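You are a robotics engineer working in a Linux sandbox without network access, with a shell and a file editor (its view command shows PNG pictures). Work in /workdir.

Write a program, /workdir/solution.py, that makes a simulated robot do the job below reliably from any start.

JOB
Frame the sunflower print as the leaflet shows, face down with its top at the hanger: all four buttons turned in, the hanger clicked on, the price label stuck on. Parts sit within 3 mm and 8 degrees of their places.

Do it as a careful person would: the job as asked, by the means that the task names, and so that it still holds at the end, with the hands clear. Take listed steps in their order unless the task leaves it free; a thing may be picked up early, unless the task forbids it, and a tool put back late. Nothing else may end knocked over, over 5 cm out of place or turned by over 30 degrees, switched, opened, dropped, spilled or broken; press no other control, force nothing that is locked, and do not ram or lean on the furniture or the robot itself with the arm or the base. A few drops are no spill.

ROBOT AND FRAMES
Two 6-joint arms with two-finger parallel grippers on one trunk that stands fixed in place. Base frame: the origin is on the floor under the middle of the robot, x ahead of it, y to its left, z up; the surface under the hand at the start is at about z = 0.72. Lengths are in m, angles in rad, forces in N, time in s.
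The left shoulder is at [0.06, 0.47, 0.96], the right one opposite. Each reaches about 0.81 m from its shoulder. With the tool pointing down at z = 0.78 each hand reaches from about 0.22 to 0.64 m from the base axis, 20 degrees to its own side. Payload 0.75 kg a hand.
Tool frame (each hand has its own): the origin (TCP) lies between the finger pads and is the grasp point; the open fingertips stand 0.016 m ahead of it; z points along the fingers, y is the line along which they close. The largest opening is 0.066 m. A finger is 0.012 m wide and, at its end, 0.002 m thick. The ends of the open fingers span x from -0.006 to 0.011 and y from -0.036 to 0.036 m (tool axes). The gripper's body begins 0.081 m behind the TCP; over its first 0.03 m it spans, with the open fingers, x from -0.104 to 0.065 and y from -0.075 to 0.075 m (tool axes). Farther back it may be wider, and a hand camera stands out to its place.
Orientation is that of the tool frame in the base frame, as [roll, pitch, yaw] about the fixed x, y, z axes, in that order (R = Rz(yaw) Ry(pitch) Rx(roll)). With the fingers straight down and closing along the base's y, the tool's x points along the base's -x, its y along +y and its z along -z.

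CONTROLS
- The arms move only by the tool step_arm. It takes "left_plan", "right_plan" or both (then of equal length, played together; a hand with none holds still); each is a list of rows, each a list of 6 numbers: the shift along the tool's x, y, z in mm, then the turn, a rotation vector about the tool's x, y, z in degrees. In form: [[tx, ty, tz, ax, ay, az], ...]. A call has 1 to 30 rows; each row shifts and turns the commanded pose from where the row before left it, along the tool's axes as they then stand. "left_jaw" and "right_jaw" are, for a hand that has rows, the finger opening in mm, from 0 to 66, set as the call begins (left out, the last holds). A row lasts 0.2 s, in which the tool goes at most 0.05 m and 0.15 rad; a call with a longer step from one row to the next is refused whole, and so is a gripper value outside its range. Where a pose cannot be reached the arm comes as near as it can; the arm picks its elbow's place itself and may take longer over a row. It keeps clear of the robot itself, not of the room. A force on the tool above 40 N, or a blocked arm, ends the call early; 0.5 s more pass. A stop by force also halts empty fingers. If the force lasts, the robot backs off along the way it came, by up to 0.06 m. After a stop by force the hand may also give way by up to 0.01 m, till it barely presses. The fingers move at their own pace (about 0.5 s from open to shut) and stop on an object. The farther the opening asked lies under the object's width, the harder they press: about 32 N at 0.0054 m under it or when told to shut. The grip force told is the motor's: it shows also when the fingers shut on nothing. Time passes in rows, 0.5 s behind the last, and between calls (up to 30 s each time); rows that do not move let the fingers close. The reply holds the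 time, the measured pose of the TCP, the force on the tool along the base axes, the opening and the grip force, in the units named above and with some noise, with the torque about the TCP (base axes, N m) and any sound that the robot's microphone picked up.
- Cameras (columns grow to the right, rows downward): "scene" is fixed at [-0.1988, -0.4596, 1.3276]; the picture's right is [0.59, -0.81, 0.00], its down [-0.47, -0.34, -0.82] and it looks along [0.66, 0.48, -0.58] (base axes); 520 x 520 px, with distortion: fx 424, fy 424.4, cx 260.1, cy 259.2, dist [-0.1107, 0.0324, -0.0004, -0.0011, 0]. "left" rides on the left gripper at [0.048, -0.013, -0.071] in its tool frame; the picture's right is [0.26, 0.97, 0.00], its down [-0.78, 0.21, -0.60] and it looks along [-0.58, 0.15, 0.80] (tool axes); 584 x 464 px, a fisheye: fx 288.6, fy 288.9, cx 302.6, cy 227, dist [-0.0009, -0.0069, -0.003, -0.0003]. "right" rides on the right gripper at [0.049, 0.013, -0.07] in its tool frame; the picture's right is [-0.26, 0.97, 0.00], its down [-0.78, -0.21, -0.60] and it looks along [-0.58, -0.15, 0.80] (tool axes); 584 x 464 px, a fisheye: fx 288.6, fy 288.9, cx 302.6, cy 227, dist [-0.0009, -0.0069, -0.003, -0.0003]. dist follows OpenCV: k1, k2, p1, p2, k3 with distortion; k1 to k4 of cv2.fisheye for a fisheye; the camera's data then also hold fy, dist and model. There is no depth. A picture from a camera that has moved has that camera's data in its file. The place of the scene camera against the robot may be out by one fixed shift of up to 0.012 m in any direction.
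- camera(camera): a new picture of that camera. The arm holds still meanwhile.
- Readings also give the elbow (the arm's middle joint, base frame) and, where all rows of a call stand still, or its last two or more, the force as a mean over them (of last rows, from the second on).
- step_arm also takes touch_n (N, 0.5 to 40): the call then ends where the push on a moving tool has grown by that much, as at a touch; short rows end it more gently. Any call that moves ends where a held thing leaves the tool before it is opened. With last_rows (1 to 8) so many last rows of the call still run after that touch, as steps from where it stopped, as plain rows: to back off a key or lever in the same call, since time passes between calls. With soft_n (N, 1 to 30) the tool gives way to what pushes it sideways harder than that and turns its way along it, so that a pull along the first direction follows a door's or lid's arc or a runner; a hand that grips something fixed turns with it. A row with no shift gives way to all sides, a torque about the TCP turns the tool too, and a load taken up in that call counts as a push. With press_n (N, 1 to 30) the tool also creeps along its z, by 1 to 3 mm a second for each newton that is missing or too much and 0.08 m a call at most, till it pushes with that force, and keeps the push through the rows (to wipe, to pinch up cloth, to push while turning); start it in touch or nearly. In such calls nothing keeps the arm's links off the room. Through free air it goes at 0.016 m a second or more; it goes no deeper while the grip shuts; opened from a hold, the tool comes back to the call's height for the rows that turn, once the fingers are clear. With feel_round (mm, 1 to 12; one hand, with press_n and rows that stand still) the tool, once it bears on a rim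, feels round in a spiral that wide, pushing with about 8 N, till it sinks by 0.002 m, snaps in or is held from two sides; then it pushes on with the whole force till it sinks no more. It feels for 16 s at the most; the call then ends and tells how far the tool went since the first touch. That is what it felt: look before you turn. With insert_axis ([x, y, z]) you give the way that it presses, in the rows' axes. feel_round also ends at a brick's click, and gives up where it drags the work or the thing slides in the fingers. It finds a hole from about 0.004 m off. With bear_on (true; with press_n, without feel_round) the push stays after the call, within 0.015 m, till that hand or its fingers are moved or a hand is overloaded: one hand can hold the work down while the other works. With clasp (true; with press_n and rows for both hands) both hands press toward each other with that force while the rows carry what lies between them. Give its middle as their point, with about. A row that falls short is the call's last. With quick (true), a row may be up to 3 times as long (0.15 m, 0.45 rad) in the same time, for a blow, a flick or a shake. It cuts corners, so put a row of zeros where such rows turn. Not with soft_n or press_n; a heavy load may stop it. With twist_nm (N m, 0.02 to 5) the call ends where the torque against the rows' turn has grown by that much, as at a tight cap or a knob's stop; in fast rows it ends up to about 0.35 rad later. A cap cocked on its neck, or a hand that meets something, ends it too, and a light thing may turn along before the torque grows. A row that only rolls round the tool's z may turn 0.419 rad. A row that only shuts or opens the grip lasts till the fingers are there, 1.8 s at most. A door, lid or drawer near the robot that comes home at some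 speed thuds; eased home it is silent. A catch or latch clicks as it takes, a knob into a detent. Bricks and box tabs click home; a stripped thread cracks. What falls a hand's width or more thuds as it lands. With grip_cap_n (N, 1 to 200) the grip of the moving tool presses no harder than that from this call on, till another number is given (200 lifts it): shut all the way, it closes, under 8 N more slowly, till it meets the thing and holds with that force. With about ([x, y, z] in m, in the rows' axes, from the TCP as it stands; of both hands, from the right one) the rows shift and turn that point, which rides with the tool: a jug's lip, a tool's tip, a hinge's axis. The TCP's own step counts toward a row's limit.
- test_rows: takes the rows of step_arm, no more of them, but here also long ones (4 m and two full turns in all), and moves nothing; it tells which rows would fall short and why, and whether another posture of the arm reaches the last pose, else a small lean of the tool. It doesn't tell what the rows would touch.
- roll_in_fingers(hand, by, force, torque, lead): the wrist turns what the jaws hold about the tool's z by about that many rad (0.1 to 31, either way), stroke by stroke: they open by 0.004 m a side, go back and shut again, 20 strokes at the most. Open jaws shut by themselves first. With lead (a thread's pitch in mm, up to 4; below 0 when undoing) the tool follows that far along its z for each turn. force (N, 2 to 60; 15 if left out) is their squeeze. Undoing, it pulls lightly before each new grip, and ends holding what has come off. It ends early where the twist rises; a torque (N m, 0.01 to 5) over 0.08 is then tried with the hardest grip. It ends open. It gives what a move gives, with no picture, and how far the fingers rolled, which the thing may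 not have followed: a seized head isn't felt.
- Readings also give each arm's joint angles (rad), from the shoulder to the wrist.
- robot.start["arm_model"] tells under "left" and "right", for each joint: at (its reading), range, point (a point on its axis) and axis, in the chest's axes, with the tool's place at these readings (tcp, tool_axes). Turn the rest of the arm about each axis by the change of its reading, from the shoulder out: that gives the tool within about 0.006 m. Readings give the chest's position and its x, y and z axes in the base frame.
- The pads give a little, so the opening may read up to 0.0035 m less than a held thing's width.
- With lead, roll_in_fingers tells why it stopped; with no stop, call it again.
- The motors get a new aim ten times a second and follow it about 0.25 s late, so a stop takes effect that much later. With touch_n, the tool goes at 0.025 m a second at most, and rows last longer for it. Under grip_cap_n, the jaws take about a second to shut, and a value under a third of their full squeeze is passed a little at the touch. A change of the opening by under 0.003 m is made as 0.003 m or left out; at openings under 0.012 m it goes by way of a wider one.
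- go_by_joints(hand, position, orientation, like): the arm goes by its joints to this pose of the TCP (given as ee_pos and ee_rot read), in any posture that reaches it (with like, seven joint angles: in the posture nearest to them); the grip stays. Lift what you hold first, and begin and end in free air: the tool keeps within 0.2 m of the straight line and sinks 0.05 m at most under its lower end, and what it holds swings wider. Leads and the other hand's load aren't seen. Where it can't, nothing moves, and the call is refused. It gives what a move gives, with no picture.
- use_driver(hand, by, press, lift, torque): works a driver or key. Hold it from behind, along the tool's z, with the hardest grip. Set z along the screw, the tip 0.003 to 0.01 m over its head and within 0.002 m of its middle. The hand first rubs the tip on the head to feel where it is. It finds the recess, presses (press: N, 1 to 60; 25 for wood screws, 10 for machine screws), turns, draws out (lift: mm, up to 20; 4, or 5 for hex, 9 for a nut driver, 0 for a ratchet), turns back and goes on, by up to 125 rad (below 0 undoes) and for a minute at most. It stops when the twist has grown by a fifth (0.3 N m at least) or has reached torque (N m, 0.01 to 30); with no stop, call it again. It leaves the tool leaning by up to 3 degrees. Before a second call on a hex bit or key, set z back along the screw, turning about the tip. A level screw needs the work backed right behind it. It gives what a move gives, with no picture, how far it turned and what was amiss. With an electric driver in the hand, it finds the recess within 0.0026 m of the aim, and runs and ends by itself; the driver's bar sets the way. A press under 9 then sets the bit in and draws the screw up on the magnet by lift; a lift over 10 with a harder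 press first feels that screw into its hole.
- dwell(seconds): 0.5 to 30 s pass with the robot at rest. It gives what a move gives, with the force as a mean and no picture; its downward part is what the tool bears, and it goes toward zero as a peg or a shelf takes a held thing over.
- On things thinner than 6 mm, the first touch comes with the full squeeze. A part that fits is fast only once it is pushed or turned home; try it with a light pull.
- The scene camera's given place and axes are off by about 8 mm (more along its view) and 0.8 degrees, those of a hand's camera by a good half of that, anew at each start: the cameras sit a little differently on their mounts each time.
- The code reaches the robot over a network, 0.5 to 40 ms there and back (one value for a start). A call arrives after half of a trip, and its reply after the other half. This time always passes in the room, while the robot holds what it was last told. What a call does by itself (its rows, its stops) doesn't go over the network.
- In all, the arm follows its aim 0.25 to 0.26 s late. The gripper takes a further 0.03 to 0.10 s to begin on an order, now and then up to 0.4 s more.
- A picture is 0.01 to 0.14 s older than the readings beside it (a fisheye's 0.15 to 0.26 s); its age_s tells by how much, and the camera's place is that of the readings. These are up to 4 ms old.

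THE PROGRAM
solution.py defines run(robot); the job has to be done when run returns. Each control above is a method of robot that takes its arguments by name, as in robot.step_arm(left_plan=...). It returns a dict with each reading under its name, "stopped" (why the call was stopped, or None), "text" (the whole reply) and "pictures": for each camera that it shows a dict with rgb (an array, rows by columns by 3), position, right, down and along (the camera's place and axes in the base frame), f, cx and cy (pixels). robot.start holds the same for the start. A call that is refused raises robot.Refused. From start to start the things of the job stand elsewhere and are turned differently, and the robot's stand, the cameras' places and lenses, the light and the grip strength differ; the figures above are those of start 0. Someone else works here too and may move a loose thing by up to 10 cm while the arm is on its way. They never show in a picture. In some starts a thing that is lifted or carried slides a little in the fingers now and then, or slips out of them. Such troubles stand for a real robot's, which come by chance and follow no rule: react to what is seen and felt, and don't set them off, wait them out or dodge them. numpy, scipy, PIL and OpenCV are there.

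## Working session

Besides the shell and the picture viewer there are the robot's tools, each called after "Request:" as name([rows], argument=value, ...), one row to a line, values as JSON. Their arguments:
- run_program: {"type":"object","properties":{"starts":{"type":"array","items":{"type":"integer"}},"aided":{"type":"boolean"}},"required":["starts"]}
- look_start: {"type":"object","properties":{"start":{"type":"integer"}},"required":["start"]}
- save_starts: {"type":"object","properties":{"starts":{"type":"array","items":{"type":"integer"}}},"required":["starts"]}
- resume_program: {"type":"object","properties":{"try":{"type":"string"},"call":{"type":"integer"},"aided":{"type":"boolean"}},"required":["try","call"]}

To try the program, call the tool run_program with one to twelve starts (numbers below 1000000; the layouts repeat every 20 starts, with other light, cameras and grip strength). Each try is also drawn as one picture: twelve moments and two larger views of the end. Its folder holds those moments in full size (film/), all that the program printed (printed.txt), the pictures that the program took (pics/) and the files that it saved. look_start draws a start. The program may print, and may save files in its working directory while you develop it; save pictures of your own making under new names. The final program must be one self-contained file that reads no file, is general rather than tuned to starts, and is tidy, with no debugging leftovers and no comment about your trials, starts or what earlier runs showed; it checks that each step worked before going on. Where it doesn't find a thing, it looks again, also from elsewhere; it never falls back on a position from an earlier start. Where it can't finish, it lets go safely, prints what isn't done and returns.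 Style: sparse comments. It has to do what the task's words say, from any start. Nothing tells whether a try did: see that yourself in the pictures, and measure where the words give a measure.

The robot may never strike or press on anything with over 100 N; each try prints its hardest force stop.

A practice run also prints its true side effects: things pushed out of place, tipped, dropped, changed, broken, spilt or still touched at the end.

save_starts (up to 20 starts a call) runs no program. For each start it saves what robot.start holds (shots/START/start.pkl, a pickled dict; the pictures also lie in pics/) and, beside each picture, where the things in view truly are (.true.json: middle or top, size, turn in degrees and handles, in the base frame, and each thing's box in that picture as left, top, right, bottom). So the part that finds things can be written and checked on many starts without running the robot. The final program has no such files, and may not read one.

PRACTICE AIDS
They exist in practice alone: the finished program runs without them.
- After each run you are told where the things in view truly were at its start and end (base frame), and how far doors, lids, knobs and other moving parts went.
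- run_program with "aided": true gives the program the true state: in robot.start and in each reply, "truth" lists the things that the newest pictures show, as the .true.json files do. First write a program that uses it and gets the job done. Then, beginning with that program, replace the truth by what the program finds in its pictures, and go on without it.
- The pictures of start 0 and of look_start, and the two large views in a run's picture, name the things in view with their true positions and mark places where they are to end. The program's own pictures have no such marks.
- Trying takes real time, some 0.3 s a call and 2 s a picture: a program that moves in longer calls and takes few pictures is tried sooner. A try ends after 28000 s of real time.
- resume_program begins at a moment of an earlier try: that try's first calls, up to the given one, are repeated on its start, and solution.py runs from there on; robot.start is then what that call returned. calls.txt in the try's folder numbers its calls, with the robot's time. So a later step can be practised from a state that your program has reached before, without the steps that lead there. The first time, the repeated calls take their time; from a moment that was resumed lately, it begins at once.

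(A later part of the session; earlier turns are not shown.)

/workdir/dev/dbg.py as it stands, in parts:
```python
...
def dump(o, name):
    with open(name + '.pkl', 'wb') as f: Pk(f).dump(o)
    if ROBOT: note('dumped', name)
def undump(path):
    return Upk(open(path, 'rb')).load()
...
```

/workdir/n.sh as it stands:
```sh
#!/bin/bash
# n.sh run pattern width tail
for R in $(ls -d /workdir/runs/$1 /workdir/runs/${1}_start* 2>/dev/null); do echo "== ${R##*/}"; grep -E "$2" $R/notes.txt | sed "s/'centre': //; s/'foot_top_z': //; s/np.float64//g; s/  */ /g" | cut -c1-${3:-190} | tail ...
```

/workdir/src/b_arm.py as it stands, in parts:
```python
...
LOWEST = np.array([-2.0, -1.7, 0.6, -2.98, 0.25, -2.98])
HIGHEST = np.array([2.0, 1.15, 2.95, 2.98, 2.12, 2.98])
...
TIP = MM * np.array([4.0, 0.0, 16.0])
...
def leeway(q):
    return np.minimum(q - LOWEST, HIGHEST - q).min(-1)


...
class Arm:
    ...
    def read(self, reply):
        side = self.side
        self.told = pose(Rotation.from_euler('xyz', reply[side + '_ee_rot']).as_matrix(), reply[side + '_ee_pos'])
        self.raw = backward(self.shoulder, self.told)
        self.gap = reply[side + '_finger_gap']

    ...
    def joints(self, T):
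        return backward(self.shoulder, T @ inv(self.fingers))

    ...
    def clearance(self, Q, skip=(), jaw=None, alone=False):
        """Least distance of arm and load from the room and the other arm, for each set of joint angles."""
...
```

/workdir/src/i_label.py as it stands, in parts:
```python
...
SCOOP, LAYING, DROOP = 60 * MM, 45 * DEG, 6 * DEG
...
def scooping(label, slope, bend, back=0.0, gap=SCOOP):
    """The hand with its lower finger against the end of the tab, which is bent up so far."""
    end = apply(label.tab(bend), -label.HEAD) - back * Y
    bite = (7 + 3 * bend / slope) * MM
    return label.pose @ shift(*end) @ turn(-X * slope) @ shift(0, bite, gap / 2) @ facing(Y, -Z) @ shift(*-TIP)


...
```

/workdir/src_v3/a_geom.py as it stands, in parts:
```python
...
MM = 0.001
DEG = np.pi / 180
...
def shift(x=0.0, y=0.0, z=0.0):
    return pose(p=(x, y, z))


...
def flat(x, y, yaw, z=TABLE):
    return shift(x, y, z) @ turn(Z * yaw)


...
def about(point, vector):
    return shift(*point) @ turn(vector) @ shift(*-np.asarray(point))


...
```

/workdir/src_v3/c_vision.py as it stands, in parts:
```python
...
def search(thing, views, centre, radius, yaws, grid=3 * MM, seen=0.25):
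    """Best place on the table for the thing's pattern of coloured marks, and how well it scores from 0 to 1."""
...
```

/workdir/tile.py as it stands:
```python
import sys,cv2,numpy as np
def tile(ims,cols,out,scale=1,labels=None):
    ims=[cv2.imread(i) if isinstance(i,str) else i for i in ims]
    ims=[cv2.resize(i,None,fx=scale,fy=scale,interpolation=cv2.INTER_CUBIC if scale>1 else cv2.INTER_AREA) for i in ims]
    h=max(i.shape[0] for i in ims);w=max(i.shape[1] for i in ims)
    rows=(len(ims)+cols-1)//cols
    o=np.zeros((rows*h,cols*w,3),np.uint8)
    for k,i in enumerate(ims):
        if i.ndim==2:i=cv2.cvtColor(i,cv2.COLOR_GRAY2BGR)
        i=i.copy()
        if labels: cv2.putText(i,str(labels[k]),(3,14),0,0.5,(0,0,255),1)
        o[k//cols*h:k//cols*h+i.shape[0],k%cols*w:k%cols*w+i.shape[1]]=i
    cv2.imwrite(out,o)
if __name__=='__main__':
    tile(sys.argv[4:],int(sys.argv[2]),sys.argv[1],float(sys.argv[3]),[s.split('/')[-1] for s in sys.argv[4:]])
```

Request:
run_program(starts=[120,121,122,123,124,125,126,128,132,134], aided=true)

```text
start 120: the program ran to its end; ended at 946 s after 451 calls; force stops 0; side effects: none; picture: runs/065_start120/film.png
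truly, at the start (base frame, m): picture frame middle [0.453, -0.057, 0.728], turned -94.0 degrees; glass pane middle [0.439, 0.305, 0.802], turned -77.0 degrees; window mat middle [0.488, -0.243, 0.802], turned -73.0 degrees; sunflower print middle [0.637, 0.324, 0.802], turned -94.0 degrees; backing board middle [0.593, -0.299, 0.802], turned -93.0 degrees; price label middle [0.278, -0.319, 0.795], turned -69.0 degrees; picture hanger middle [0.364, 0.143, 0.725], turned 173.0 degrees; left turn button middle [0.459, 0.003, 0.741], turned to 0.0 degrees (shut 0.0, open 90.0); top turn button middle [0.364, -0.103, 0.741], turned to 0.0 degrees (shut 0.0, open 90.0); right turn button middle [0.447, -0.117, 0.741], turned to 0.0 degrees (shut 0.0, open 90.0); hanger block middle [0.34, 0.29, 0.729], turned -90.0 degrees; label feeder middle [0.32, -0.303, 0.757], turned -69.0 degrees; bottom turn button middle [0.539, -0.043, 0.741], turned to 0.0 degrees (shut 0.0, open 90.0); sheet holder middle [0.44, 0.305, 0.731], turned -77.0 degrees; sheet holder middle [0.486, -0.244, 0.731], turned -73.0 degrees; sheet holder middle [0.593, -0.299, 0.731], turned -93.0 degrees
truly, at the end (base frame, m): picture frame middle [0.483, -0.003, 0.728], turned -91.0 degrees; backing board middle [0.482, -0.003, 0.733], turned -91.0 degrees; price label middle [0.278, -0.319, 0.795], turned -69.0 degrees; picture hanger middle [0.375, -0.007, 0.729], turned 89.0 degrees; label feeder middle [0.32, -0.303, 0.757], turned -69.0 degrees; hanger block middle [0.34, 0.29, 0.729], turned -90.0 degrees; sheet holder middle [0.44, 0.306, 0.731], turned -76.0 degrees; sheet holder middle [0.484, -0.244, 0.731], turned -74.0 degrees; sheet holder middle [0.593, -0.299, 0.731], turned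 -94.0 degrees; sheet holder middle [0.638, 0.323, 0.731], turned -94.0 degrees; top turn button middle [0.407, -0.044, 0.741], turned to 90.0 degrees (shut 0.0, open 90.0); right turn button middle [0.47, -0.054, 0.741], turned to 90.0 degrees (shut 0.0, open 90.0)
truly, parts that move: left turn button turns from 0 (shut) to 90 (open) degrees: 0 at the start, 0 to 90 on the way, 90 at the end; top turn button turns from 0 (shut) to 90 (open) degrees: 0 at the start, 0 to 90 on the way, 90 at the end; right turn button turns from 0 (shut) to 90 (open) degrees: 0 at the start, 0 to 90 on the way, 90 at the end; bottom turn button turns from 0 (shut) to 90 (open) degrees: 0 at the start, 0 to 90 on the way, 90 at the end
Trying again, since the hanger is not on its plate.
Trying again, since the hanger was not found.
Trying again, since the hanger was not found.
Stopped, since the hanger is no longer where it was. Not done: clicking on the hanger, sticking on the label, the last check.

start 121: the program ran to its end; ended at 980 s after 454 calls; force stops 0; side effects: none; picture: runs/065_start121/film.png
truly, at the start (base frame, m): picture frame middle [0.363, -0.024, 0.728], turned -47.0 degrees; glass pane middle [0.394, 0.352, 0.802], turned -73.0 degrees; window mat middle [0.442, -0.27, 0.802], turned -90.0 degrees; sunflower print middle [0.517, 0.416, 0.802], turned -87.0 degrees; backing board middle [0.527, -0.321, 0.802], turned -94.0 degrees; price label middle [0.26, -0.308, 0.795], turned -59.0 degrees; picture hanger middle [0.308, 0.223, 0.725], turned 50.0 degrees; label feeder middle [0.299, -0.285, 0.757], turned -59.0 degrees; left turn button middle [0.323, 0.022, 0.741], turned to 0.0 degrees (shut 0.0, open 90.0); bottom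 turn button middle [0.413, 0.049, 0.741], turned to 0.0 degrees (shut 0.0, open 90.0); sheet holder middle [0.44, -0.27, 0.731], turned -90.0 degrees; right turn button middle [0.403, -0.07, 0.741], turned to 0.0 degrees (shut 0.0, open 90.0); top turn button middle [0.336, -0.12, 0.741], turned to 0.0 degrees (shut 0.0, open 90.0); sheet holder middle [0.527, -0.321, 0.731], turned -94.0 degrees; hanger block middle [0.29, 0.34, 0.729], turned -90.0 degrees; sheet holder middle [0.395, 0.353, 0.731], turned -73.0 degrees
truly, at the end (base frame, m): picture frame middle [0.483, -0.013, 0.728], turned -91.0 degrees; sunflower print middle [0.483, -0.013, 0.731], turned -91.0 degrees; backing board middle [0.484, -0.014, 0.733], turned -91.0 degrees; price label middle [0.483, -0.014, 0.735], turned -91.0 degrees; picture hanger middle [0.392, -0.012, 0.738], turned 89.0 degrees; label feeder middle [0.299, -0.285, 0.757], turned -59.0 degrees; hanger block middle [0.29, 0.34, 0.729], turned -90.0 degrees; sheet holder middle [0.395, 0.353, 0.731], turned -73.0 degrees; sheet holder middle [0.438, -0.27, 0.731], turned -90.0 degrees; sheet holder middle [0.519, 0.416, 0.731], turned -87.0 degrees; sheet holder middle [0.525, -0.321, 0.731], turned -95.0 degrees; top turn button middle [0.407, -0.054, 0.741], turned to 90.0 degrees (shut 0.0, open 90.0); right turn button middle [0.47, -0.064, 0.741], turned to 90.0 degrees (shut 0.0, open 90.0)
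truly, parts that move: left turn button turns from 0 (shut) to 90 (open) degrees: 0 at the start, 0 to 90 on the way, 90 at the end; bottom turn button turns from 0 (shut) to 90 (open) degrees: 0 at the start, 0 to 90 on the way, 90 at the end; right turn button turns from 0 (shut) to 90 (open) degrees: 0 at the start, 0 to 90 on the way, 90 at the end; top turn button turns from 0 (shut) to 90 (open) degrees: 0 at the start, 0 to 90 on the way, 90 at the end
Trying again, since the frame did not keep its place while it was measured.
The print is framed.

start 122: the program ran to its end; ended at 964 s after 451 calls; force stops 0; side effects: none; picture: runs/065_start122/film.png
truly, at the start (base frame, m): picture frame middle [0.43, -0.023, 0.728], turned -78.0 degrees; glass pane middle [0.439, 0.344, 0.802], turned -82.0 degrees; window mat middle [0.5, -0.309, 0.802], turned -88.0 degrees; sunflower print middle [0.567, 0.313, 0.802], turned -60.0 degrees; backing board middle [0.592, -0.295, 0.802], turned -85.0 degrees; price label middle [0.322, -0.341, 0.795], turned -110.0 degrees; picture hanger middle [0.301, 0.183, 0.725], turned 14.0 degrees; left turn button middle [0.42, 0.037, 0.741], turned to 0.0 degrees (shut 0.0, open 90.0); top turn button middle [0.357, -0.091, 0.741], turned to 0.0 degrees (shut 0.0, open 90.0); right turn button middle [0.441, -0.082, 0.741], turned to 0.0 degrees (shut 0.0, open 90.0); bottom turn button middle [0.51, 0.014, 0.741], turned to 0.0 degrees (shut 0.0, open 90.0); hanger block middle [0.34, 0.29, 0.729], turned -90.0 degrees; sheet holder middle [0.44, 0.344, 0.731], turned -82.0 degrees
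truly, at the end (base frame, m): picture frame middle [0.475, -0.008, 0.728], turned -91.0 degrees; backing board middle [0.475, -0.008, 0.733], turned -91.0 degrees; price label middle [0.475, -0.009, 0.735], turned -91.0 degrees; picture hanger middle [0.384, -0.007, 0.738], turned 89.0 degrees; label feeder middle [0.364, -0.357, 0.757], turned -110.0 degrees; hanger block middle [0.34, 0.29, 0.729], turned -90.0 degrees; sheet holder middle [0.44, 0.344, 0.731], turned -80.0 degrees; sheet holder middle [0.496, -0.309, 0.731], turned -89.0 degrees; sheet holder middle [0.568, 0.314, 0.731], turned -60.0 degrees; sheet holder middle [0.59, -0.295, 0.731], turned -84.0 degrees; top turn button middle [0.399, -0.049, 0.741], turned to 90.0 degrees (shut 0.0, open 90.0); right turn button middle [0.463, -0.058, 0.741], turned to 90.0 degrees (shut 0.0, open 90.0)
truly, parts that move: left turn button turns from 0 (shut) to 90 (open) degrees: 0 at the start, 0 to 90 on the way, 90 at the end; top turn button turns from 0 (shut) to 90 (open) degrees: 0 at the start, 0 to 90 on the way, 90 at the end; right turn button turns from 0 (shut) to 90 (open) degrees: 0 at the start, 0 to 90 on the way, 90 at the end; bottom turn button turns from 0 (shut) to 90 (open) degrees: 0 at the start, 0 to 90 on the way, 90 at the end
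The print is framed.

start 123: the program ran to its end; ended at 903 s after 442 calls; force stops 0; side effects: framing label on the floor; picture: runs/065_start123/film.png
truly, at the start (base frame, m): picture frame middle [0.437, 0.022, 0.728], turned -121.0 degrees; glass pane middle [0.461, 0.318, 0.802], turned -76.0 degrees; window mat middle [0.485, -0.331, 0.802], turned -99.0 degrees; sunflower print middle [0.61, 0.33, 0.802], turned -85.0 degrees; backing board middle [0.601, -0.265, 0.802], turned -89.0 degrees; price label middle [0.316, -0.295, 0.795], turned -93.0 degrees; picture hanger middle [0.308, 0.197, 0.725], turned -143.0 degrees; label feeder middle [0.361, -0.297, 0.757], turned -93.0 degrees; top turn button middle [0.337, 0.023, 0.741], turned to 0.0 degrees (shut 0.0, open 90.0); right turn button middle [0.404, -0.028, 0.741], turned to 0.0 degrees (shut 0.0, open 90.0); left turn button middle [0.47, 0.073, 0.741], turned to 0.0 degrees (shut 0.0, open 90.0); sheet holder middle [0.483, -0.331, 0.731], turned -99.0 degrees; hanger block middle [0.34, 0.29, 0.729], turned -90.0 degrees; sheet holder middle [0.601, -0.265, 0.731], turned -89.0 degrees; sheet holder middle [0.462, 0.318, 0.731], turned -76.0 degrees; framing leaflet middle [0.763, -0.096, 0.853], turned -93.0 degrees
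truly, at the end (base frame, m): picture frame middle [0.476, -0.011, 0.728], turned -91.0 degrees; backing board middle [0.476, -0.01, 0.733], turned -91.0 degrees; picture hanger middle [0.384, -0.009, 0.738], turned 89.0 degrees; label feeder middle [0.361, -0.297, 0.757], turned -93.0 degrees; hanger block middle [0.34, 0.29, 0.729], turned -90.0 degrees; sheet holder middle [0.463, 0.318, 0.731], turned -75.0 degrees; sheet holder middle [0.482, -0.331, 0.731], turned -100.0 degrees; sheet holder middle [0.613, 0.33, 0.731], turned -85.0 degrees; sheet holder middle [0.6, -0.265, 0.731], turned -89.0 degrees; top turn button middle [0.399, -0.052, 0.741], turned to 90.0 degrees (shut 0.0, open 90.0); right turn button middle [0.463, -0.062, 0.741], turned to 90.0 degrees (shut 0.0, open 90.0)
truly, parts that move: top turn button turns from 0 (shut) to 90 (open) degrees: 0 at the start, 0 to 90 on the way, 90 at the end; right turn button turns from 0 (shut) to 90 (open) degrees: 0 at the start, 0 to 90 on the way, 90 at the end; left turn button turns from 0 (shut) to 90 (open) degrees: 0 at the start, 0 to 90 on the way, 90 at the end; bottom turn button turns from 0 (shut) to 90 (open) degrees: 0 at the start, 0 to 90 on the way, 90 at the end
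Trying again, since the price label is not seen in the hand.
Trying again, since the right camera finds no place to look from.
Trying again, since the right camera finds no place to look from.
Stopped, since the right camera finds no place to look from. Not done: sticking on the label, the last check.

start 124: the program ran to its end; ended at 1021 s after 501 calls; force stops 0; side effects: none; picture: runs/065_start124/film.png
truly, at the start (base frame, m): picture frame middle [0.395, 0.07, 0.728], turned -77.0 degrees; glass pane middle [0.434, 0.318, 0.802], turned -71.0 degrees; window mat middle [0.536, -0.281, 0.802], turned -61.0 degrees; sunflower print middle [0.587, 0.333, 0.802], turned -126.0 degrees; backing board middle [0.657, -0.332, 0.802], turned -83.0 degrees; price label middle [0.318, -0.276, 0.795], turned -122.0 degrees; picture hanger middle [0.306, 0.211, 0.725], turned -42.0 degrees; left turn button middle [0.383, 0.13, 0.741], turned to 0.0 degrees (shut 0.0, open 90.0); top turn button middle [0.322, 0.001, 0.741], turned to 0.0 degrees (shut 0.0, open 90.0); right turn button middle [0.406, 0.011, 0.741], turned to 0.0 degrees (shut 0.0, open 90.0); bottom turn button middle [0.474, 0.109, 0.741], turned to 0.0 degrees (shut 0.0, open 90.0); label feeder middle [0.357, -0.3, 0.757], turned -122.0 degrees; hanger block middle [0.34, 0.29, 0.729], turned -90.0 degrees; sheet holder middle [0.435, 0.319, 0.731], turned -71.0 degrees; sheet holder middle [0.534, -0.282, 0.731], turned -61.0 degrees; sheet holder middle [0.589, 0.332, 0.731], turned -126.0 degrees
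truly, at the end (base frame, m): picture frame middle [0.486, -0.015, 0.728], turned -90.0 degrees; backing board middle [0.486, -0.015, 0.733], turned -89.0 degrees; price label middle [0.486, -0.017, 0.735], turned -89.0 degrees; picture hanger middle [0.394, -0.015, 0.738], turned 91.0 degrees; label feeder middle [0.357, -0.3, 0.757], turned -122.0 degrees; hanger block middle [0.34, 0.29, 0.729], turned -90.0 degrees; sheet holder middle [0.435, 0.319, 0.731], turned -70.0 degrees; sheet holder middle [0.534, -0.282, 0.731], turned -61.0 degrees; sheet holder middle [0.589, 0.332, 0.731], turned -126.0 degrees; sheet holder middle [0.63, -0.336, 0.731], turned -83.0 degrees; top turn button middle [0.41, -0.057, 0.741], turned to 90.0 degrees (shut 0.0, open 90.0); right turn button middle [0.474, -0.066, 0.741], turned to 90.0 degrees (shut 0.0, open 90.0)
truly, parts that move: left turn button turns from 0 (shut) to 90 (open) degrees: 0 at the start, 0 to 90 on the way, 90 at the end; top turn button turns from 0 (shut) to 90 (open) degrees: 0 at the start, 0 to 90 on the way, 90 at the end; right turn button turns from 0 (shut) to 90 (open) degrees: 0 at the start, 0 to 90 on the way, 90 at the end; bottom turn button turns from 0 (shut) to 90 (open) degrees: 0 at the start, 0 to 90 on the way, 90 at the end
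Trying again, since the fingers missed the hanger.
The print is framed.

start 125: the program ran to its end; ended at 955 s after 474 calls; force stops 0; side effects: none; picture: runs/065_start125/film.png
truly, at the start (base frame, m): picture frame middle [0.422, 0.068, 0.728], turned -71.0 degrees; glass pane middle [0.435, 0.322, 0.802], turned -102.0 degrees; window mat middle [0.495, -0.33, 0.802], turned -90.0 degrees; sunflower print middle [0.547, 0.344, 0.802], turned -95.0 degrees; backing board middle [0.597, -0.37, 0.802], turned -108.0 degrees; price label middle [0.318, -0.303, 0.795], turned -124.0 degrees; picture hanger middle [0.264, 0.163, 0.725], turned 61.0 degrees; top turn button middle [0.357, -0.008, 0.741], turned to 0.0 degrees (shut 0.0, open 90.0); left turn button middle [0.405, 0.126, 0.741], turned to 0.0 degrees (shut 0.0, open 90.0); right turn button middle [0.439, 0.01, 0.741], turned to 0.0 degrees (shut 0.0, open 90.0); bottom turn button middle [0.497, 0.114, 0.741], turned to 0.0 degrees (shut 0.0, open 90.0); label feeder middle [0.356, -0.328, 0.757], turned -124.0 degrees; sheet holder middle [0.493, -0.33, 0.731], turned -90.0 degrees; hanger block middle [0.34, 0.29, 0.729], turned -90.0 degrees; sheet holder middle [0.437, 0.322, 0.731], turned -102.0 degrees; sheet holder middle [0.597, -0.37, 0.731], turned -108.0 degrees
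truly, at the end (base frame, m): picture frame middle [0.483, -0.014, 0.728], turned -91.0 degrees; sunflower print middle [0.482, -0.014, 0.731], turned -91.0 degrees; backing board middle [0.483, -0.014, 0.733], turned -91.0 degrees; price label middle [0.483, -0.015, 0.735], turned -91.0 degrees; picture hanger middle [0.391, -0.011, 0.738], turned 89.0 degrees; label feeder middle [0.356, -0.328, 0.757], turned -124.0 degrees; hanger block middle [0.34, 0.29, 0.729], turned -90.0 degrees; sheet holder middle [0.436, 0.322, 0.731], turned -102.0 degrees; sheet holder middle [0.494, -0.33, 0.731], turned -91.0 degrees; sheet holder middle [0.547, 0.344, 0.731], turned -95.0 degrees; sheet holder middle [0.599, -0.371, 0.731], turned -109.0 degrees; top turn button middle [0.406, -0.054, 0.741], turned to 90.0 degrees (shut 0.0, open 90.0); right turn button middle [0.469, -0.064, 0.741], turned to 90.0 degrees (shut 0.0, open 90.0)
truly, parts that move: top turn button turns from 0 (shut) to 90 (open) degrees: 0 at the start, 0 to 90 on the way, 90 at the end; left turn button turns from 0 (shut) to 90 (open) degrees: 0 at the start, 0 to 90 on the way, 90 at the end; right turn button turns from 0 (shut) to 90 (open) degrees: 0 at the start, 0 to 90 on the way, 90 at the end; bottom turn button turns from 0 (shut) to 90 (open) degrees: 0 at the start, 0 to 90 on the way, 90 at the end
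The print is framed.

start 126: the program ran to its end; ended at 1046 s after 472 calls; force stops 4, the hardest at 56 N; side effects: none; picture: runs/065_start126/film.png
truly, at the start (base frame, m): picture frame middle [0.445, -0.083, 0.728], turned -29.0 degrees; glass pane middle [0.371, 0.345, 0.802], turned -79.0 degrees; window mat middle [0.439, -0.308, 0.802], turned -93.0 degrees; sunflower print middle [0.579, 0.309, 0.802], turned -83.0 degrees; backing board middle [0.527, -0.297, 0.802], turned -91.0 degrees; price label middle [0.255, -0.284, 0.795], turned -92.0 degrees; picture hanger middle [0.394, 0.122, 0.725], turned -97.0 degrees; left turn button middle [0.393, -0.051, 0.741], turned to 0.0 degrees (shut 0.0, open 90.0); bottom turn button middle [0.469, 0.002, 0.741], turned to 0.0 degrees (shut 0.0, open 90.0); right turn button middle [0.497, -0.114, 0.741], turned to 0.0 degrees (shut 0.0, open 90.0); top turn button middle [0.449, -0.183, 0.741], turned to 0.0 degrees (shut 0.0, open 90.0); hanger block middle [0.29, 0.29, 0.729], turned -90.0 degrees; label feeder middle [0.3, -0.286, 0.757], turned -92.0 degrees
truly, at the end (base frame, m): picture frame middle [0.479, -0.007, 0.728], turned -90.0 degrees; backing board middle [0.478, -0.006, 0.733], turned -90.0 degrees; price label middle [0.3, -0.287, 0.795], turned -90.0 degrees; picture hanger middle [0.387, -0.006, 0.738], turned 90.0 degrees; label feeder middle [0.301, -0.286, 0.757], turned -92.0 degrees; sheet holder middle [0.37, 0.345, 0.731], turned -79.0 degrees; hanger block middle [0.29, 0.29, 0.729], turned -90.0 degrees; sheet holder middle [0.436, -0.308, 0.731], turned -93.0 degrees; sheet holder middle [0.528, -0.297, 0.731], turned -90.0 degrees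; sheet holder middle [0.58, 0.309, 0.731], turned -83.0 degrees; top turn button middle [0.403, -0.049, 0.741], turned to 90.0 degrees (shut 0.0, open 90.0); right turn button middle [0.467, -0.058, 0.741], turned to 90.0 degrees (shut 0.0, open 90.0)
truly, parts that move: left turn button turns from 0 (shut) to 90 (open) degrees: 0 at the start, 0 to 90 on the way, 90 at the end; bottom turn button turns from 0 (shut) to 90 (open) degrees: 0 at the start, 0 to 90 on the way, 90 at the end; right turn button turns from 0 (shut) to 90 (open) degrees: 0 at the start, 0 to 90 on the way, 90 at the end; top turn button turns from 0 (shut) to 90 (open) degrees: 0 at the start, 0 to 90 on the way, 90 at the end
Trying again, since the price label is not seen in the hand.
Trying again, since the price label is not seen in the hand.
Trying again, since the price label is not seen in the hand.
Stopped, since the price label is not seen in the hand. Not done: sticking on the label, the last check.

start 128: the program ran to its end; ended at 988 s after 501 calls; force stops 0; side effects: none; picture: runs/065_start128/film.png
truly, at the start (base frame, m): picture frame middle [0.45, 0.025, 0.728], turned -52.0 degrees; glass pane middle [0.452, 0.32, 0.802], turned -80.0 degrees; window mat middle [0.464, -0.268, 0.802], turned -90.0 degrees; sunflower print middle [0.642, 0.24, 0.802], turned -101.0 degrees; backing board middle [0.585, -0.281, 0.802], turned -87.0 degrees; price label middle [0.297, -0.316, 0.795], turned -103.0 degrees; picture hanger middle [0.432, 0.187, 0.725], turned -12.0 degrees; sheet holder middle [0.462, -0.268, 0.731], turned -90.0 degrees; label feeder middle [0.341, -0.327, 0.757], turned -103.0 degrees; sheet holder middle [0.585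, -0.281, 0.731], turned -87.0 degrees; left turn button middle [0.414, 0.074, 0.741], turned to 0.0 degrees (shut 0.0, open 90.0); bottom turn button middle [0.505, 0.093, 0.741], turned to 0.0 degrees (shut 0.0, open 90.0); top turn button middle [0.414, -0.069, 0.741], turned to 0.0 degrees (shut 0.0, open 90.0); right turn button middle [0.485, -0.024, 0.741], turned to 0.0 degrees (shut 0.0, open 90.0); hanger block middle [0.34, 0.29, 0.729], turned -90.0 degrees; sheet holder middle [0.453, 0.32, 0.731], turned -80.0 degrees
truly, at the end (base frame, m): picture frame middle [0.486, -0.002, 0.728], turned -89.0 degrees; backing board middle [0.485, -0.002, 0.733], turned -89.0 degrees; price label middle [0.486, -0.004, 0.735], turned -89.0 degrees; picture hanger middle [0.394, -0.004, 0.738], turned 91.0 degrees; label feeder middle [0.341, -0.327, 0.757], turned -103.0 degrees; hanger block middle [0.34, 0.29, 0.729], turned -90.0 degrees; sheet holder middle [0.451, 0.32, 0.731], turned -80.0 degrees; sheet holder middle [0.461, -0.268, 0.731], turned -90.0 degrees; sheet holder middle [0.586, -0.281, 0.731], turned -87.0 degrees; top turn button middle [0.411, -0.046, 0.741], turned to 90.0 degrees (shut 0.0, open 90.0); sheet holder middle [0.612, 0.247, 0.731], turned -101.0 degrees; right turn button middle [0.475, -0.053, 0.741], turned to 90.0 degrees (shut 0.0, open 90.0)
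truly, parts that move: left turn button turns from 0 (shut) to 90 (open) degrees: 0 at the start, 0 to 90 on the way, 90 at the end; bottom turn button turns from 0 (shut) to 90 (open) degrees: 0 at the start, 0 to 90 on the way, 90 at the end; top turn button turns from 0 (shut) to 90 (open) degrees: 0 at the start, 0 to 90 on the way, 90 at the end; right turn button turns from 0 (shut) to 90 (open) degrees: 0 at the start, 0 to 90 on the way, 90 at the end
The print is framed.

start 132: the program ran to its end; ended at 1026 s after 519 calls; force stops 0; side effects: none; picture: runs/065_start132/film.png
truly, at the start (base frame, m): picture frame middle [0.444, 0.016, 0.728], turned -47.0 degrees; glass pane middle [0.43, 0.39, 0.802], turned -81.0 degrees; window mat middle [0.538, -0.258, 0.802], turned -101.0 degrees; sunflower print middle [0.586, 0.358, 0.802], turned -74.0 degrees; backing board middle [0.673, -0.203, 0.802], turned -65.0 degrees; price label middle [0.324, -0.27, 0.795], turned -100.0 degrees; picture hanger middle [0.344, 0.17, 0.725], turned -170.0 degrees; left turn button middle [0.404, 0.062, 0.741], turned to 0.0 degrees (shut 0.0, open 90.0); bottom turn button middle [0.493, 0.089, 0.741], turned to 0.0 degrees (shut 0.0, open 90.0); label feeder middle [0.368, -0.278, 0.757], turned -100.0 degrees; right turn button middle [0.483, -0.03, 0.741], turned to 0.0 degrees (shut 0.0, open 90.0); top turn button middle [0.416, -0.08, 0.741], turned to 0.0 degrees (shut 0.0, open 90.0); sheet holder middle [0.536, -0.258, 0.731], turned -101.0 degrees; hanger block middle [0.34, 0.34, 0.729], turned -90.0 degrees; sheet holder middle [0.431, 0.391, 0.731], turned -81.0 degrees; sheet holder middle [0.673, -0.203, 0.731],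 turned -65.0 degrees
truly, at the end (base frame, m): picture frame middle [0.482, -0.008, 0.728], turned -90.0 degrees; window mat middle [0.481, -0.008, 0.729], turned -90.0 degrees; backing board middle [0.481, -0.009, 0.733], turned -90.0 degrees; price label middle [0.481, -0.01, 0.735], turned -91.0 degrees; picture hanger middle [0.39, -0.008, 0.738], turned 90.0 degrees; label feeder middle [0.368, -0.278, 0.757], turned -100.0 degrees; hanger block middle [0.34, 0.34, 0.729], turned -90.0 degrees; sheet holder middle [0.43, 0.39, 0.731], turned -80.0 degrees; sheet holder middle [0.517, -0.267, 0.731], turned -93.0 degrees; sheet holder middle [0.587, 0.358, 0.731], turned -75.0 degrees; top turn button middle [0.406, -0.05, 0.741], turned to 90.0 degrees (shut 0.0, open 90.0); right turn button middle [0.47, -0.059, 0.741], turned to 90.0 degrees (shut 0.0, open 90.0)
truly, parts that move: left turn button turns from 0 (shut) to 90 (open) degrees: 0 at the start, 0 to 90 on the way, 90 at the end; bottom turn button turns from 0 (shut) to 90 (open) degrees: 0 at the start, 0 to 90 on the way, 90 at the end; right turn button turns from 0 (shut) to 90 (open) degrees: 0 at the start, 0 to 90 on the way, 90 at the end; top turn button turns from 0 (shut) to 90 (open) degrees: 0 at the start, 0 to 90 on the way, 90 at the end
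The print is framed.

start 134: the program ran to its end; ended at 1012 s after 506 calls; force stops 0; side effects: none; picture: runs/065_start134/film.png
truly, at the start (base frame, m): picture frame middle [0.465, 0.079, 0.728], turned -122.0 degrees; glass pane middle [0.513, 0.316, 0.802], turned -81.0 degrees; window mat middle [0.535, -0.262, 0.802], turned -93.0 degrees; sunflower print middle [0.685, 0.36, 0.802], turned -79.0 degrees; backing board middle [0.716, -0.259, 0.802], turned -103.0 degrees; price label middle [0.35, -0.265, 0.795], turned -121.0 degrees; picture hanger middle [0.334, 0.242, 0.725], turned 89.0 degrees; label feeder middle [0.389, -0.288, 0.757], turned -121.0 degrees; top turn button middle [0.365, 0.081, 0.741], turned to 0.0 degrees (shut 0.0, open 90.0); right turn button middle [0.431, 0.029, 0.741], turned to 0.0 degrees (shut 0.0, open 90.0); sheet holder middle [0.533, -0.262, 0.731], turned -93.0 degrees; left turn button middle [0.499, 0.13, 0.741], turned to 0.0 degrees (shut 0.0, open 90.0); hanger block middle [0.39, 0.34, 0.729], turned -90.0 degrees; bottom turn button middle [0.548, 0.051, 0.741], turned to 0.0 degrees (shut 0.0, open 90.0); sheet holder middle [0.515, 0.317, 0.731], turned -81.0 degrees; sheet holder middle [0.716, -0.259, 0.731], turned -103.0 degrees
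truly, at the end (base frame, m): picture frame middle [0.476, -0.001, 0.728], turned -90.0 degrees; sunflower print middle [0.475, -0.001, 0.731], turned -90.0 degrees; backing board middle [0.476, 0.0, 0.733], turned -90.0 degrees; price label middle [0.477, 0.0, 0.735], turned -90.0 degrees; picture hanger middle [0.384, -0.002, 0.738], turned 90.0 degrees; label feeder middle [0.389, -0.288, 0.757], turned -121.0 degrees; hanger block middle [0.39, 0.34, 0.729], turned -90.0 degrees; sheet holder middle [0.513, 0.316, 0.731], turned -81.0 degrees; sheet holder middle [0.531, -0.262, 0.731], turned -94.0 degrees; top turn button middle [0.4, -0.043, 0.741], turned to 90.0 degrees (shut 0.0, open 90.0); right turn button middle [0.464, -0.052, 0.741], turned to 90.0 degrees (shut 0.0, open 90.0); sheet holder middle [0.659, 0.356, 0.731], turned -79.0 degrees
truly, parts that move: top turn button turns from 0 (shut) to 90 (open) degrees: 0 at the start, 0 to 90 on the way, 90 at the end; right turn button turns from 0 (shut) to 90 (open) degrees: 0 at the start, 0 to 90 on the way, 90 at the end; left turn button turns from 0 (shut) to 90 (open) degrees: 0 at the start, 0 to 90 on the way, 90 at the end; bottom turn button turns from 0 (shut) to 90 (open) degrees: 0 at the start, 0 to 90 on the way, 90 at the end
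The print is framed.
```

```bash
cd /workdir && ./n.sh 065_start120 '.' 175 | grep -v 'settle' | sed -n '/dumped step17/,$p' | grep -v 'moved \(glass\|window\|sunf\|backing\)' | head -70
```

```text
[293 640s] dumped step17
[293 640s] best frame 0.453
[296 649s] frame 0.949 [0.43, 0.43] [419.9086 4.6541 720.8547] -83.971
[302 660s] moved picture frame [0.421, 0.006, 0.728] -84.0 -> [0.483, -0.003, 0.728] -91.0 tilt 0
[306 675s] frame 0.912 [0.93, 0.93] [481.5573 -2.9278 719.6951] -90.305
[309 685s] glints [[358.0, 146.0]] [0.15]
[311 689s] hanger 0.543 [0.97, 0.76] [0.365 0.1426 0.7233] 172.773
[311 689s] truth picture hanger {[0.364, 0.143, 0.725], 'yaw': 173.0, 'tilt': 90, [0.72, 0.73]}
[314 699s] hanger 0.923 [0.69, 0.53] [0.3644 0.1385 0.7236] 173.665
[314 699s] truth picture hanger {[0.364, 0.143, 0.725], 'yaw': 173.0, 'tilt': 90, [0.72, 0.73]}
[331 718s] gap 21.100
[332 719s] moved picture hanger [0.366, 0.14, 0.726] 172.0 -> [0.366, 0.14, 0.765] 172.0 tilt 69
[332 719s] dumped hanger_taken
[333 726s] moved picture hanger [0.366, 0.14, 0.765] 172.0 -> [0.381, -0.018, 0.867] 122.0 tilt 36
[334 731s] moved picture hanger [0.381, -0.018, 0.867] 122.0 -> [0.388, -0.002, 0.767] 89.0 tilt 20
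[335 731s] frame 0.933 [0.49, 0.49] [482.2995 -5.3523 720.4869] -90.415
[339 739s] watch [0.86 0.68] [ -0.7 3.2 1.6 -0.5 -11.8 -5.1] at [ -1.3 -94.7 46.3] frame [482.2 -4.4 720.1] -90.360
[339 739s] true in frame picture hanger [ 0.7 -95. 47. ] 180.000 20 [0.757, 0.778] [0.483, -0.003, 0.728] -91.000
[340 742s] moved picture hanger [0.388, -0.002, 0.767] 89.0 -> [0.392, -0.002, 0.748] 89.0 tilt 20
[352 751s] watch [0.85 0.54] [ 0.8 1.3 -3.1 -33.7 -2.2 7.1] at [ -1.7 -95.1 23.4] frame [483.8 -3.5 720.3] -90.467
[352 751s] true in frame picture hanger [ 0.6 -92. 28. ] 181.000 20 [0.738, 0.758] [0.483, -0.003, 0.728] -91.000
[364 760s] watch [0.85 0.54] [ 0.5 0.3 -0.1 -20.2 -2.7 -6.6] at [ -1.8 -90.1 23.9] frame [481.7 -4.3 720. ] -90.291
[364 760s] true in frame picture hanger [ 2.6 -89. 28. ] 180.000 19 [0.738, 0.759] [0.483, -0.003, 0.728] -91.000
[376 770s] watch [0.85 0.62] [ 0. -0.5 0.1 -4.7 -1.7 -4. ] at [ 1.5 -91.8 20.1] frame [482.3 -4.9 720.5] -90.536
[376 770s] true in frame picture hanger [ 5.6 -89.9 25. ] 180.000 18 [0.735, 0.755] [0.483, -0.003, 0.728] -91.000
[376 770s] to seat [ -1.5 0.2 3.9 -7.2 -11.5 -14.6]
[377 772s] moved picture hanger [0.393, -0.007, 0.745] 89.0 -> [0.375, -0.007, 0.729] 89.0 tilt 180
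[381 775s] placed [0.84 0.28] [ -2.6 0. 2. -11. 120.7 160.8]
[381 775s] true in frame picture hanger [ 5.9 -107.9 9. ] 180.000 180 [0.72, 0.737] [0.483, -0.003, 0.728] -91.000
[381 775s] TROUBLE set_hanger the hanger is not on its plate 
[391 805s] frame 0.925 [0.88, 0.88] [481.8335 -4.1428 720.4837] -90.425
[396 818s] glints [] []
[398 821s] glints [] []
[400 825s] glints [[374.0, -8.0]] [0.25]
[402 830s] hanger 0.815 [0.36, 0.19] [ 0.3803 -0.0074 0.7284] -90.268
[402 830s] truth picture hanger {[0.375, -0.007, 0.729], 'yaw': 89.0, 'tilt': 180, [0.72, 0.737]}
[404 834s] glints [[372.0, -4.0]] [0.33]
[406 837s] hanger 0.829 [0.27, 0.16] [ 0.3809 -0.0094 0.7227] -104.700
[406 837s] truth picture hanger {[0.375, -0.007, 0.729], 'yaw': 89.0, 'tilt': 180, [0.72, 0.737]}
[406 837s] TROUBLE set_hanger the hanger was not found 
[411 853s] frame 0.920 [0.88, 0.88] [482.2924 -3.4849 720.3609] -90.378
[416 866s] glints [] []
[418 869s] glints [] []
[420 873s] glints [[374.0, -8.0]] [0.33]
[422 877s] hanger 0.817 [0.42, 0.34] [ 0.3744 -0.0074 0.7281] 90.718
[422 877s] truth picture hanger {[0.375, -0.007, 0.729], 'yaw': 89.0, 'tilt': 180, [0.72, 0.737]}
[424 881s] glints [[370.0, -4.0]] [0.17]
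[426 884s] hanger 0.830 [0.4, 0.25] [ 0.3806 -0.0081 0.7289] -90.267
[426 884s] truth picture hanger {[0.375, -0.007, 0.729], 'yaw': 89.0, 'tilt': 180, [0.72, 0.737]}
[426 884s] TROUBLE set_hanger the hanger was not found 
[431 900s] frame 0.921 [0.88, 0.88] [482.4184 -3.3348 720.4936] -90.454
[436 913s] glints [] []
[438 916s] glints [] []
[440 920s] glints [[374.0, -8.0]] [0.33]
[442 924s] hanger 0.811 [0.4, 0.36] [ 0.3796 -0.007 0.7289] -90.340
[442 924s] truth picture hanger {[0.375, -0.007, 0.729], 'yaw': 89.0, 'tilt': 180, [0.72, 0.737]}
[444 928s] glints [[370.0, -4.0]] [0.21]
[446 932s] hanger 0.819 [0.58, 0.35] [ 0.3775 -0.0072 0.728 ] -89.342
[446 932s] truth picture hanger {[0.375, -0.007, 0.729], 'yaw': 89.0, 'tilt': 180, [0.72, 0.737]}
[448 936s] hanger 0.873 [0.54, 0.42] [ 0.379 -0.0066 0.7259] -85.616
[448 936s] truth picture hanger {[0.375, -0.007, 0.729], 'yaw': 89.0, 'tilt': 180, [0.72, 0.737]}
[448 936s] TROUBLE set_hanger the hanger is no longer where it was 
[451 946s] END
[451 946s] dumped kept
[451 946s] dumped lags
```

```bash
cd /workdir && for s in 123 126; do ./n.sh 065_start$s '.' 175 | sed -n '/dumped step19/,$p' | head -42; echo; done
```

```text
[394 777s] dumped step19
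[396 780s] label 0.854 1.000 [ 0.3231 -0.2921 0.7963] -92.668
[396 780s] truth price label {[0.316, -0.295, 0.795], 'yaw': -93.0, 'tilt': 0, [0.795, 0.796]}
[396 780s] scoop 0.238 82.000
[398 785s] label 0.889 1.000 [ 0.3234 -0.2928 0.7961] -92.760
[398 785s] truth price label {[0.316, -0.295, 0.795], 'yaw': -93.0, 'tilt': 0, [0.795, 0.796]}
[402 790s] settle 0.739
[403 795s] moved price label [0.316, -0.295, 0.795] -93.0 -> [0.326, -0.295, 0.808] -93.0 tilt 0
[408 800s] moved price label [0.327, -0.295, 0.808] -93.0 -> [0.736, -0.351, 0.507] 158.0 tilt 91
[409 804s] moved price label [0.736, -0.351, 0.507] 158.0 -> [1.056, -0.479, 0.0] -112.0 tilt 180
[409 804s] label gap 0.000
[409 804s] truth price label {[1.056, -0.479, 0.0], 'yaw': -112.0, 'tilt': 180, [0.0, 0.001]}
[409 804s] dumped label_taken
[414 820s] watch [0.95 0.24] [ -0.6 6. -0. 18.8 0.1 -364.5] at [-2.8 18.4 66. ] frame [483.4 -8.7 720.8] -90.087
[414 820s] true in frame price label [ 457.8 588.1 -720. ] -21.000 180 [0.0, 0.001] [0.476, -0.011, 0.728] -91.000
[414 820s] TROUBLE set_label the price label is not seen in the hand 
[422 844s] frame 0.927 [0.99, 0.99] [481.5348 -7.6116 718.9058] -90.230
[425 853s] label 0.318 0.287 [ 0.281 -0.266 0.7955] -92.438
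[425 853s] truth price label {[1.056, -0.479, 0.0], 'yaw': -112.0, 'tilt': 180, [0.0, 0.001]}
[427 857s] label 0.198 0.195 [ 0.3458 -0.3184 0.7954] -92.536
[427 857s] truth price label {[1.056, -0.479, 0.0], 'yaw': -112.0, 'tilt': 180, [0.0, 0.001]}
[429 862s] label 0.216 0.195 [ 0.3482 -0.2694 0.7952] -93.154
[429 862s] truth price label {[1.056, -0.479, 0.0], 'yaw': -112.0, 'tilt': 180, [0.0, 0.001]}
[436 881s] stock label feeder 0.556 [0.785 0.42 ] -30.000
[436 881s] TROUBLE set_label the right camera finds no place to look from 
[438 887s] frame 0.927 [0.99, 0.99] [483.3697 -7.5715 720.5426] -90.244
[439 892s] TROUBLE set_label the right camera finds no place to look from 
[441 898s] frame 0.927 [0.99, 0.99] [483.6187 -7.1848 720.4225] -90.220
[442 903s] TROUBLE set_label the right camera finds no place to look from 
[442 903s] END
[442 903s] dumped kept
[442 903s] dumped lags

[356 755s] dumped step19
[358 758s] label 0.843 1.000 [ 0.2589 -0.2856 0.7963] -91.461
[358 758s] truth price label {[0.255, -0.284, 0.795], 'yaw': -92.0, 'tilt': 0, [0.795, 0.796]}
[358 758s] scoop 0.218 82.000
[360 763s] label 0.830 1.000 [ 0.2594 -0.2857 0.7961] -91.465
[360 763s] truth price label {[0.255, -0.284, 0.795], 'yaw': -92.0, 'tilt': 0, [0.795, 0.796]}
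[363 767s] settle 0.520
[364 772s] moved price label [0.255, -0.284, 0.795] -92.0 -> [0.275, -0.286, 0.809] -92.0 tilt 22
[365 773s] moved price label [0.275, -0.286, 0.809] -92.0 -> [0.3, -0.287, 0.795] -90.0 tilt 0
[370 782s] label gap 0.000
[370 782s] truth price label {[0.3, -0.287, 0.795], 'yaw': -90.0, 'tilt': 0, [0.795, 0.796]}
[370 782s] dumped label_taken
[375 797s] watch [0.96 0.24] [ 0.3 12. 0. 19.4 -0. -357.4] at [-1.8 23.3 64.2] frame [481.2 -6.7 720.3] -89.487
[375 797s] true in frame price label [ 280. -179. 75.] 0.000 0 [0.795, 0.796] [0.479, -0.007, 0.728] -90.000
[375 797s] TROUBLE set_label the price label is not seen in the hand 
[383 822s] frame 0.925 [0.96, 0.96] [482.8604 -5.8307 720.7274] -89.487
[388 836s] label 0.910 1.000 [ 0.3036 -0.287 0.7972] -90.085
[388 836s] truth price label {[0.3, -0.287, 0.795], 'yaw': -90.0, 'tilt': 0, [0.795, 0.796]}
[388 836s] scoop 0.237 82.000
[390 840s] label 0.879 1.000 [ 0.3044 -0.2875 0.7962] -89.968
[390 840s] truth price label {[0.3, -0.287, 0.795], 'yaw': -90.0, 'tilt': 0, [0.795, 0.796]}
[392 844s] STOPPED stopped in row 2 (right hand): the force on the tool passed its limit at 49 N (the readings are from after the stop); the commanded pose is now the me
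[393 844s] settle 7.340
[400 859s] label gap 0.000
[400 859s] truth price label {[0.3, -0.287, 0.795], 'yaw': -90.0, 'tilt': 0, [0.795, 0.796]}
[400 859s] dumped label_taken
[405 874s] watch [0.97 0.24] [ 4.1 12. 0.1 20. -0.5 -377.6] at [-3.2 19.6 65.1] frame [481.2 -6.4 720. ] -89.340
[405 874s] true in frame price label [ 280. -179. 75.] 0.000 0 [0.795, 0.796] [0.479, -0.007, 0.728] -90.000
[405 874s] TROUBLE set_label the price label is not seen in the hand 
[413 899s] frame 0.938 [0.97, 0.97] [481.2268 -6.7811 720.3091] -89.939
[418 912s] label 0.887 1.000 [ 0.3045 -0.2875 0.7965] -89.967
[418 912s] truth price label {[0.3, -0.287, 0.795], 'yaw': -90.0, 'tilt': 0, [0.795, 0.796]}
[418 912s] scoop 0.234 82.000
[420 917s] label 0.876 1.000 [ 0.3046 -0.2877 0.7963] -89.921
[420 917s] truth price label {[0.3, -0.287, 0.795], 'yaw': -90.0, 'tilt': 0, [0.795, 0.796]}
[422 920s] STOPPED stopped in row 2 (right hand): the force on the tool passed its limit at 56 N (the readings are from after the stop); the commanded pose is now the me
[423 921s] settle 6.071
[430 936s] label gap 0.000
[430 936s] truth price label {[0.3, -0.287, 0.795], 'yaw': -90.0, 'tilt': 0, [0.795, 0.796]}
[430 936s] dumped label_taken
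[435 951s] watch [0.96 0.24] [ -0.3 12. -0. 19. 0. -361.9] at [ 0. 20.8 60.4] frame [481.5 -7.3 720.6] -89.633
[435 951s] true in frame price label [ 280. -179. 75.] 0.000 0 [0.795, 0.796] [0.479, -0.007, 0.728] -90.000
```

```bash
cd /workdir && cat > t47.py <<'EOF'
from lib import *
import json
job,_,_=undump('/workdir/runs/065_start123/step19.pkl')
arm=job.right; label=job.label
for t in job.left.things: t.known=False
arm.offset[:]=0; arm.fingers=np.eye(4)
import re
starts={}
for run in sorted(glob.glob('/workdir/runs/06[25]_start*')):
    m=re.search(r"truth price label {'centre': \[([-\d.]+), ([-\d.]+), [\d.]+\], 'yaw': ([-\d.]+)",open(run+'/notes.txt').read())
    if m: starts[int(run[-3:])%20]=[float(x) for x in m.groups()]
starts[0]=[0.278,-0.319,-69]
json.dump(starts,open('/workdir/v/labels.json','w'))
for k in sorted(starts):
    x,y,yaw=starts[k]; label.pose=flat(x,y,yaw*DEG,0.7953); row=[]
    for skew in (0,-15,15,-30,30):
        for slope in np.arange(50,84,2)*DEG:
            S=lambda T: T@about(TIP,Y*skew*DEG)
            st=scooping(label,slope,0,6*MM); poses=[S(T) for T in (shift(z=0.02)@st,st,scooping(label,slope,slope),scooping(label,slope,slope,gap=0))]
            Q=np.array([arm.joints(T) for T in poses]); room=arm.clearance(Q,[],SCOOP,True).min()
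            if leeway(Q).min()>0.03 and room>0.0: break
        row.append('%2d (%.2f j%d %3d)'%(round(slope/DEG),leeway(Q).min(),np.minimum(Q-LOWEST,HIGHEST-Q).min(0).argmin(),room/MM))
    print('%2d'%k,starts[k],' '.join(row))
EOF
python t47.py; grep -h "scoop" runs/06[25]*/notes.txt | awk '{print $5}' | sort | uniq -c
```

```text
 0 [0.278, -0.319, -69] 74 (0.04 j4   6) 72 (0.04 j4   9) 80 (0.36 j4   1) 74 (0.03 j5  13) 82 (0.57 j2  -3)
 1 [0.26, -0.308, -59.0] 82 (0.17 j4   0) 72 (0.09 j4   0) 82 (0.34 j4  -6) 76 (0.08 j5  11) 82 (0.51 j2 -23)
 2 [0.322, -0.341, -110.0] 56 (0.37 j4   4) 58 (0.06 j4   0) 50 (0.55 j2   3) 76 (0.03 j4  17) 50 (0.72 j1   8)
 3 [0.316, -0.295, -93.0] 56 (0.27 j4   2) 80 (0.04 j4  29) 56 (0.54 j2   2) 58 (0.12 j2   0) 54 (0.73 j2   0)
 4 [0.318, -0.276, -122.0] 50 (0.67 j4   0) 60 (0.29 j4   3) 50 (0.71 j1   6) 82 (-0.18 j4  15) 50 (0.56 j1  20)
 5 [0.318, -0.303, -124.0] 50 (0.61 j2   2) 60 (0.27 j4   3) 50 (0.75 j1   8) 82 (-0.15 j4  15) 50 (0.60 j1  25)
 6 [0.255, -0.284, -92.0] 82 (0.27 j4  -1) 82 (0.00 j4  -2) 82 (0.56 j4  -1) 82 (0.13 j4  -8) 82 (0.78 j1  -4)
 7 [0.31, -0.364, -81.0] 74 (0.04 j4  24) 72 (0.03 j4  21) 62 (0.27 j2   0) 56 (0.09 j2   1) 66 (0.45 j2   2)
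 8 [0.297, -0.316, -103.0] 60 (0.32 j4   1) 82 (0.01 j4  17) 58 (0.54 j2   1) 78 (0.06 j4   5) 58 (0.74 j2   0)
 9 [0.307, -0.269, -114.0] 56 (0.53 j4   0) 62 (0.19 j4   1) 54 (0.77 j1   2) 82 (-0.10 j4   9) 50 (0.60 j1   2)
10 [0.284, -0.335, -74.0] 74 (0.04 j4   6) 74 (0.05 j4  11) 68 (0.30 j4   0) 76 (0.10 j5  16) 82 (0.57 j2   0)
11 [0.269, -0.266, -93.0] 70 (0.26 j4   1) 82 (0.02 j4   2) 74 (0.58 j4   1) 82 (0.10 j4  -1) 78 (0.75 j1   0)
12 [0.324, -0.27, -100.0] 54 (0.40 j4   0) 52 (0.18 j4   0) 52 (0.69 j4   0) 80 (0.06 j4  28) 50 (0.66 j1   2)
13 [0.297, -0.309, -60.0] 76 (0.07 j4  19) 54 (0.10 j2   0) 68 (0.20 j4   1) 54 (0.20 j2   3) 82 (0.57 j4  -2)
14 [0.35, -0.265, -121.0] 50 (0.66 j4  16) 50 (0.43 j4   7) 50 (0.66 j1  29) 52 (0.30 j4   0) 50 (0.51 j1  50)
15 [0.326, -0.27, -111.0] 50 (0.56 j4   1) 52 (0.31 j4   0) 50 (0.75 j1   6) 60 (0.06 j4   1) 50 (0.60 j1  13)
16 [0.294, -0.341, -66.0] 76 (0.05 j4  18) 68 (0.06 j5  15) 68 (0.21 j4   1) 54 (0.13 j2   2) 78 (0.47 j2   1)
17 [0.249, -0.332, -90.0] 82 (0.21 j4  -1) 82 (0.04 j4  -7) 82 (0.46 j2  -7) 82 (0.13 j2 -11) 82 (0.62 j2 -11)
18 [0.313, -0.345, -106.0] 56 (0.31 j2   2) 82 (0.03 j4  25) 54 (0.49 j2   2) 76 (0.07 j5  12) 50 (0.68 j2   0)
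19 [0.264, -0.357, -92.0] 76 (0.13 j4   1) 82 (0.07 j4   2) 80 (0.42 j2   0) 82 (0.15 j2  -1) 82 (0.58 j2  -1)
     10 68.000
     12 82.000
```

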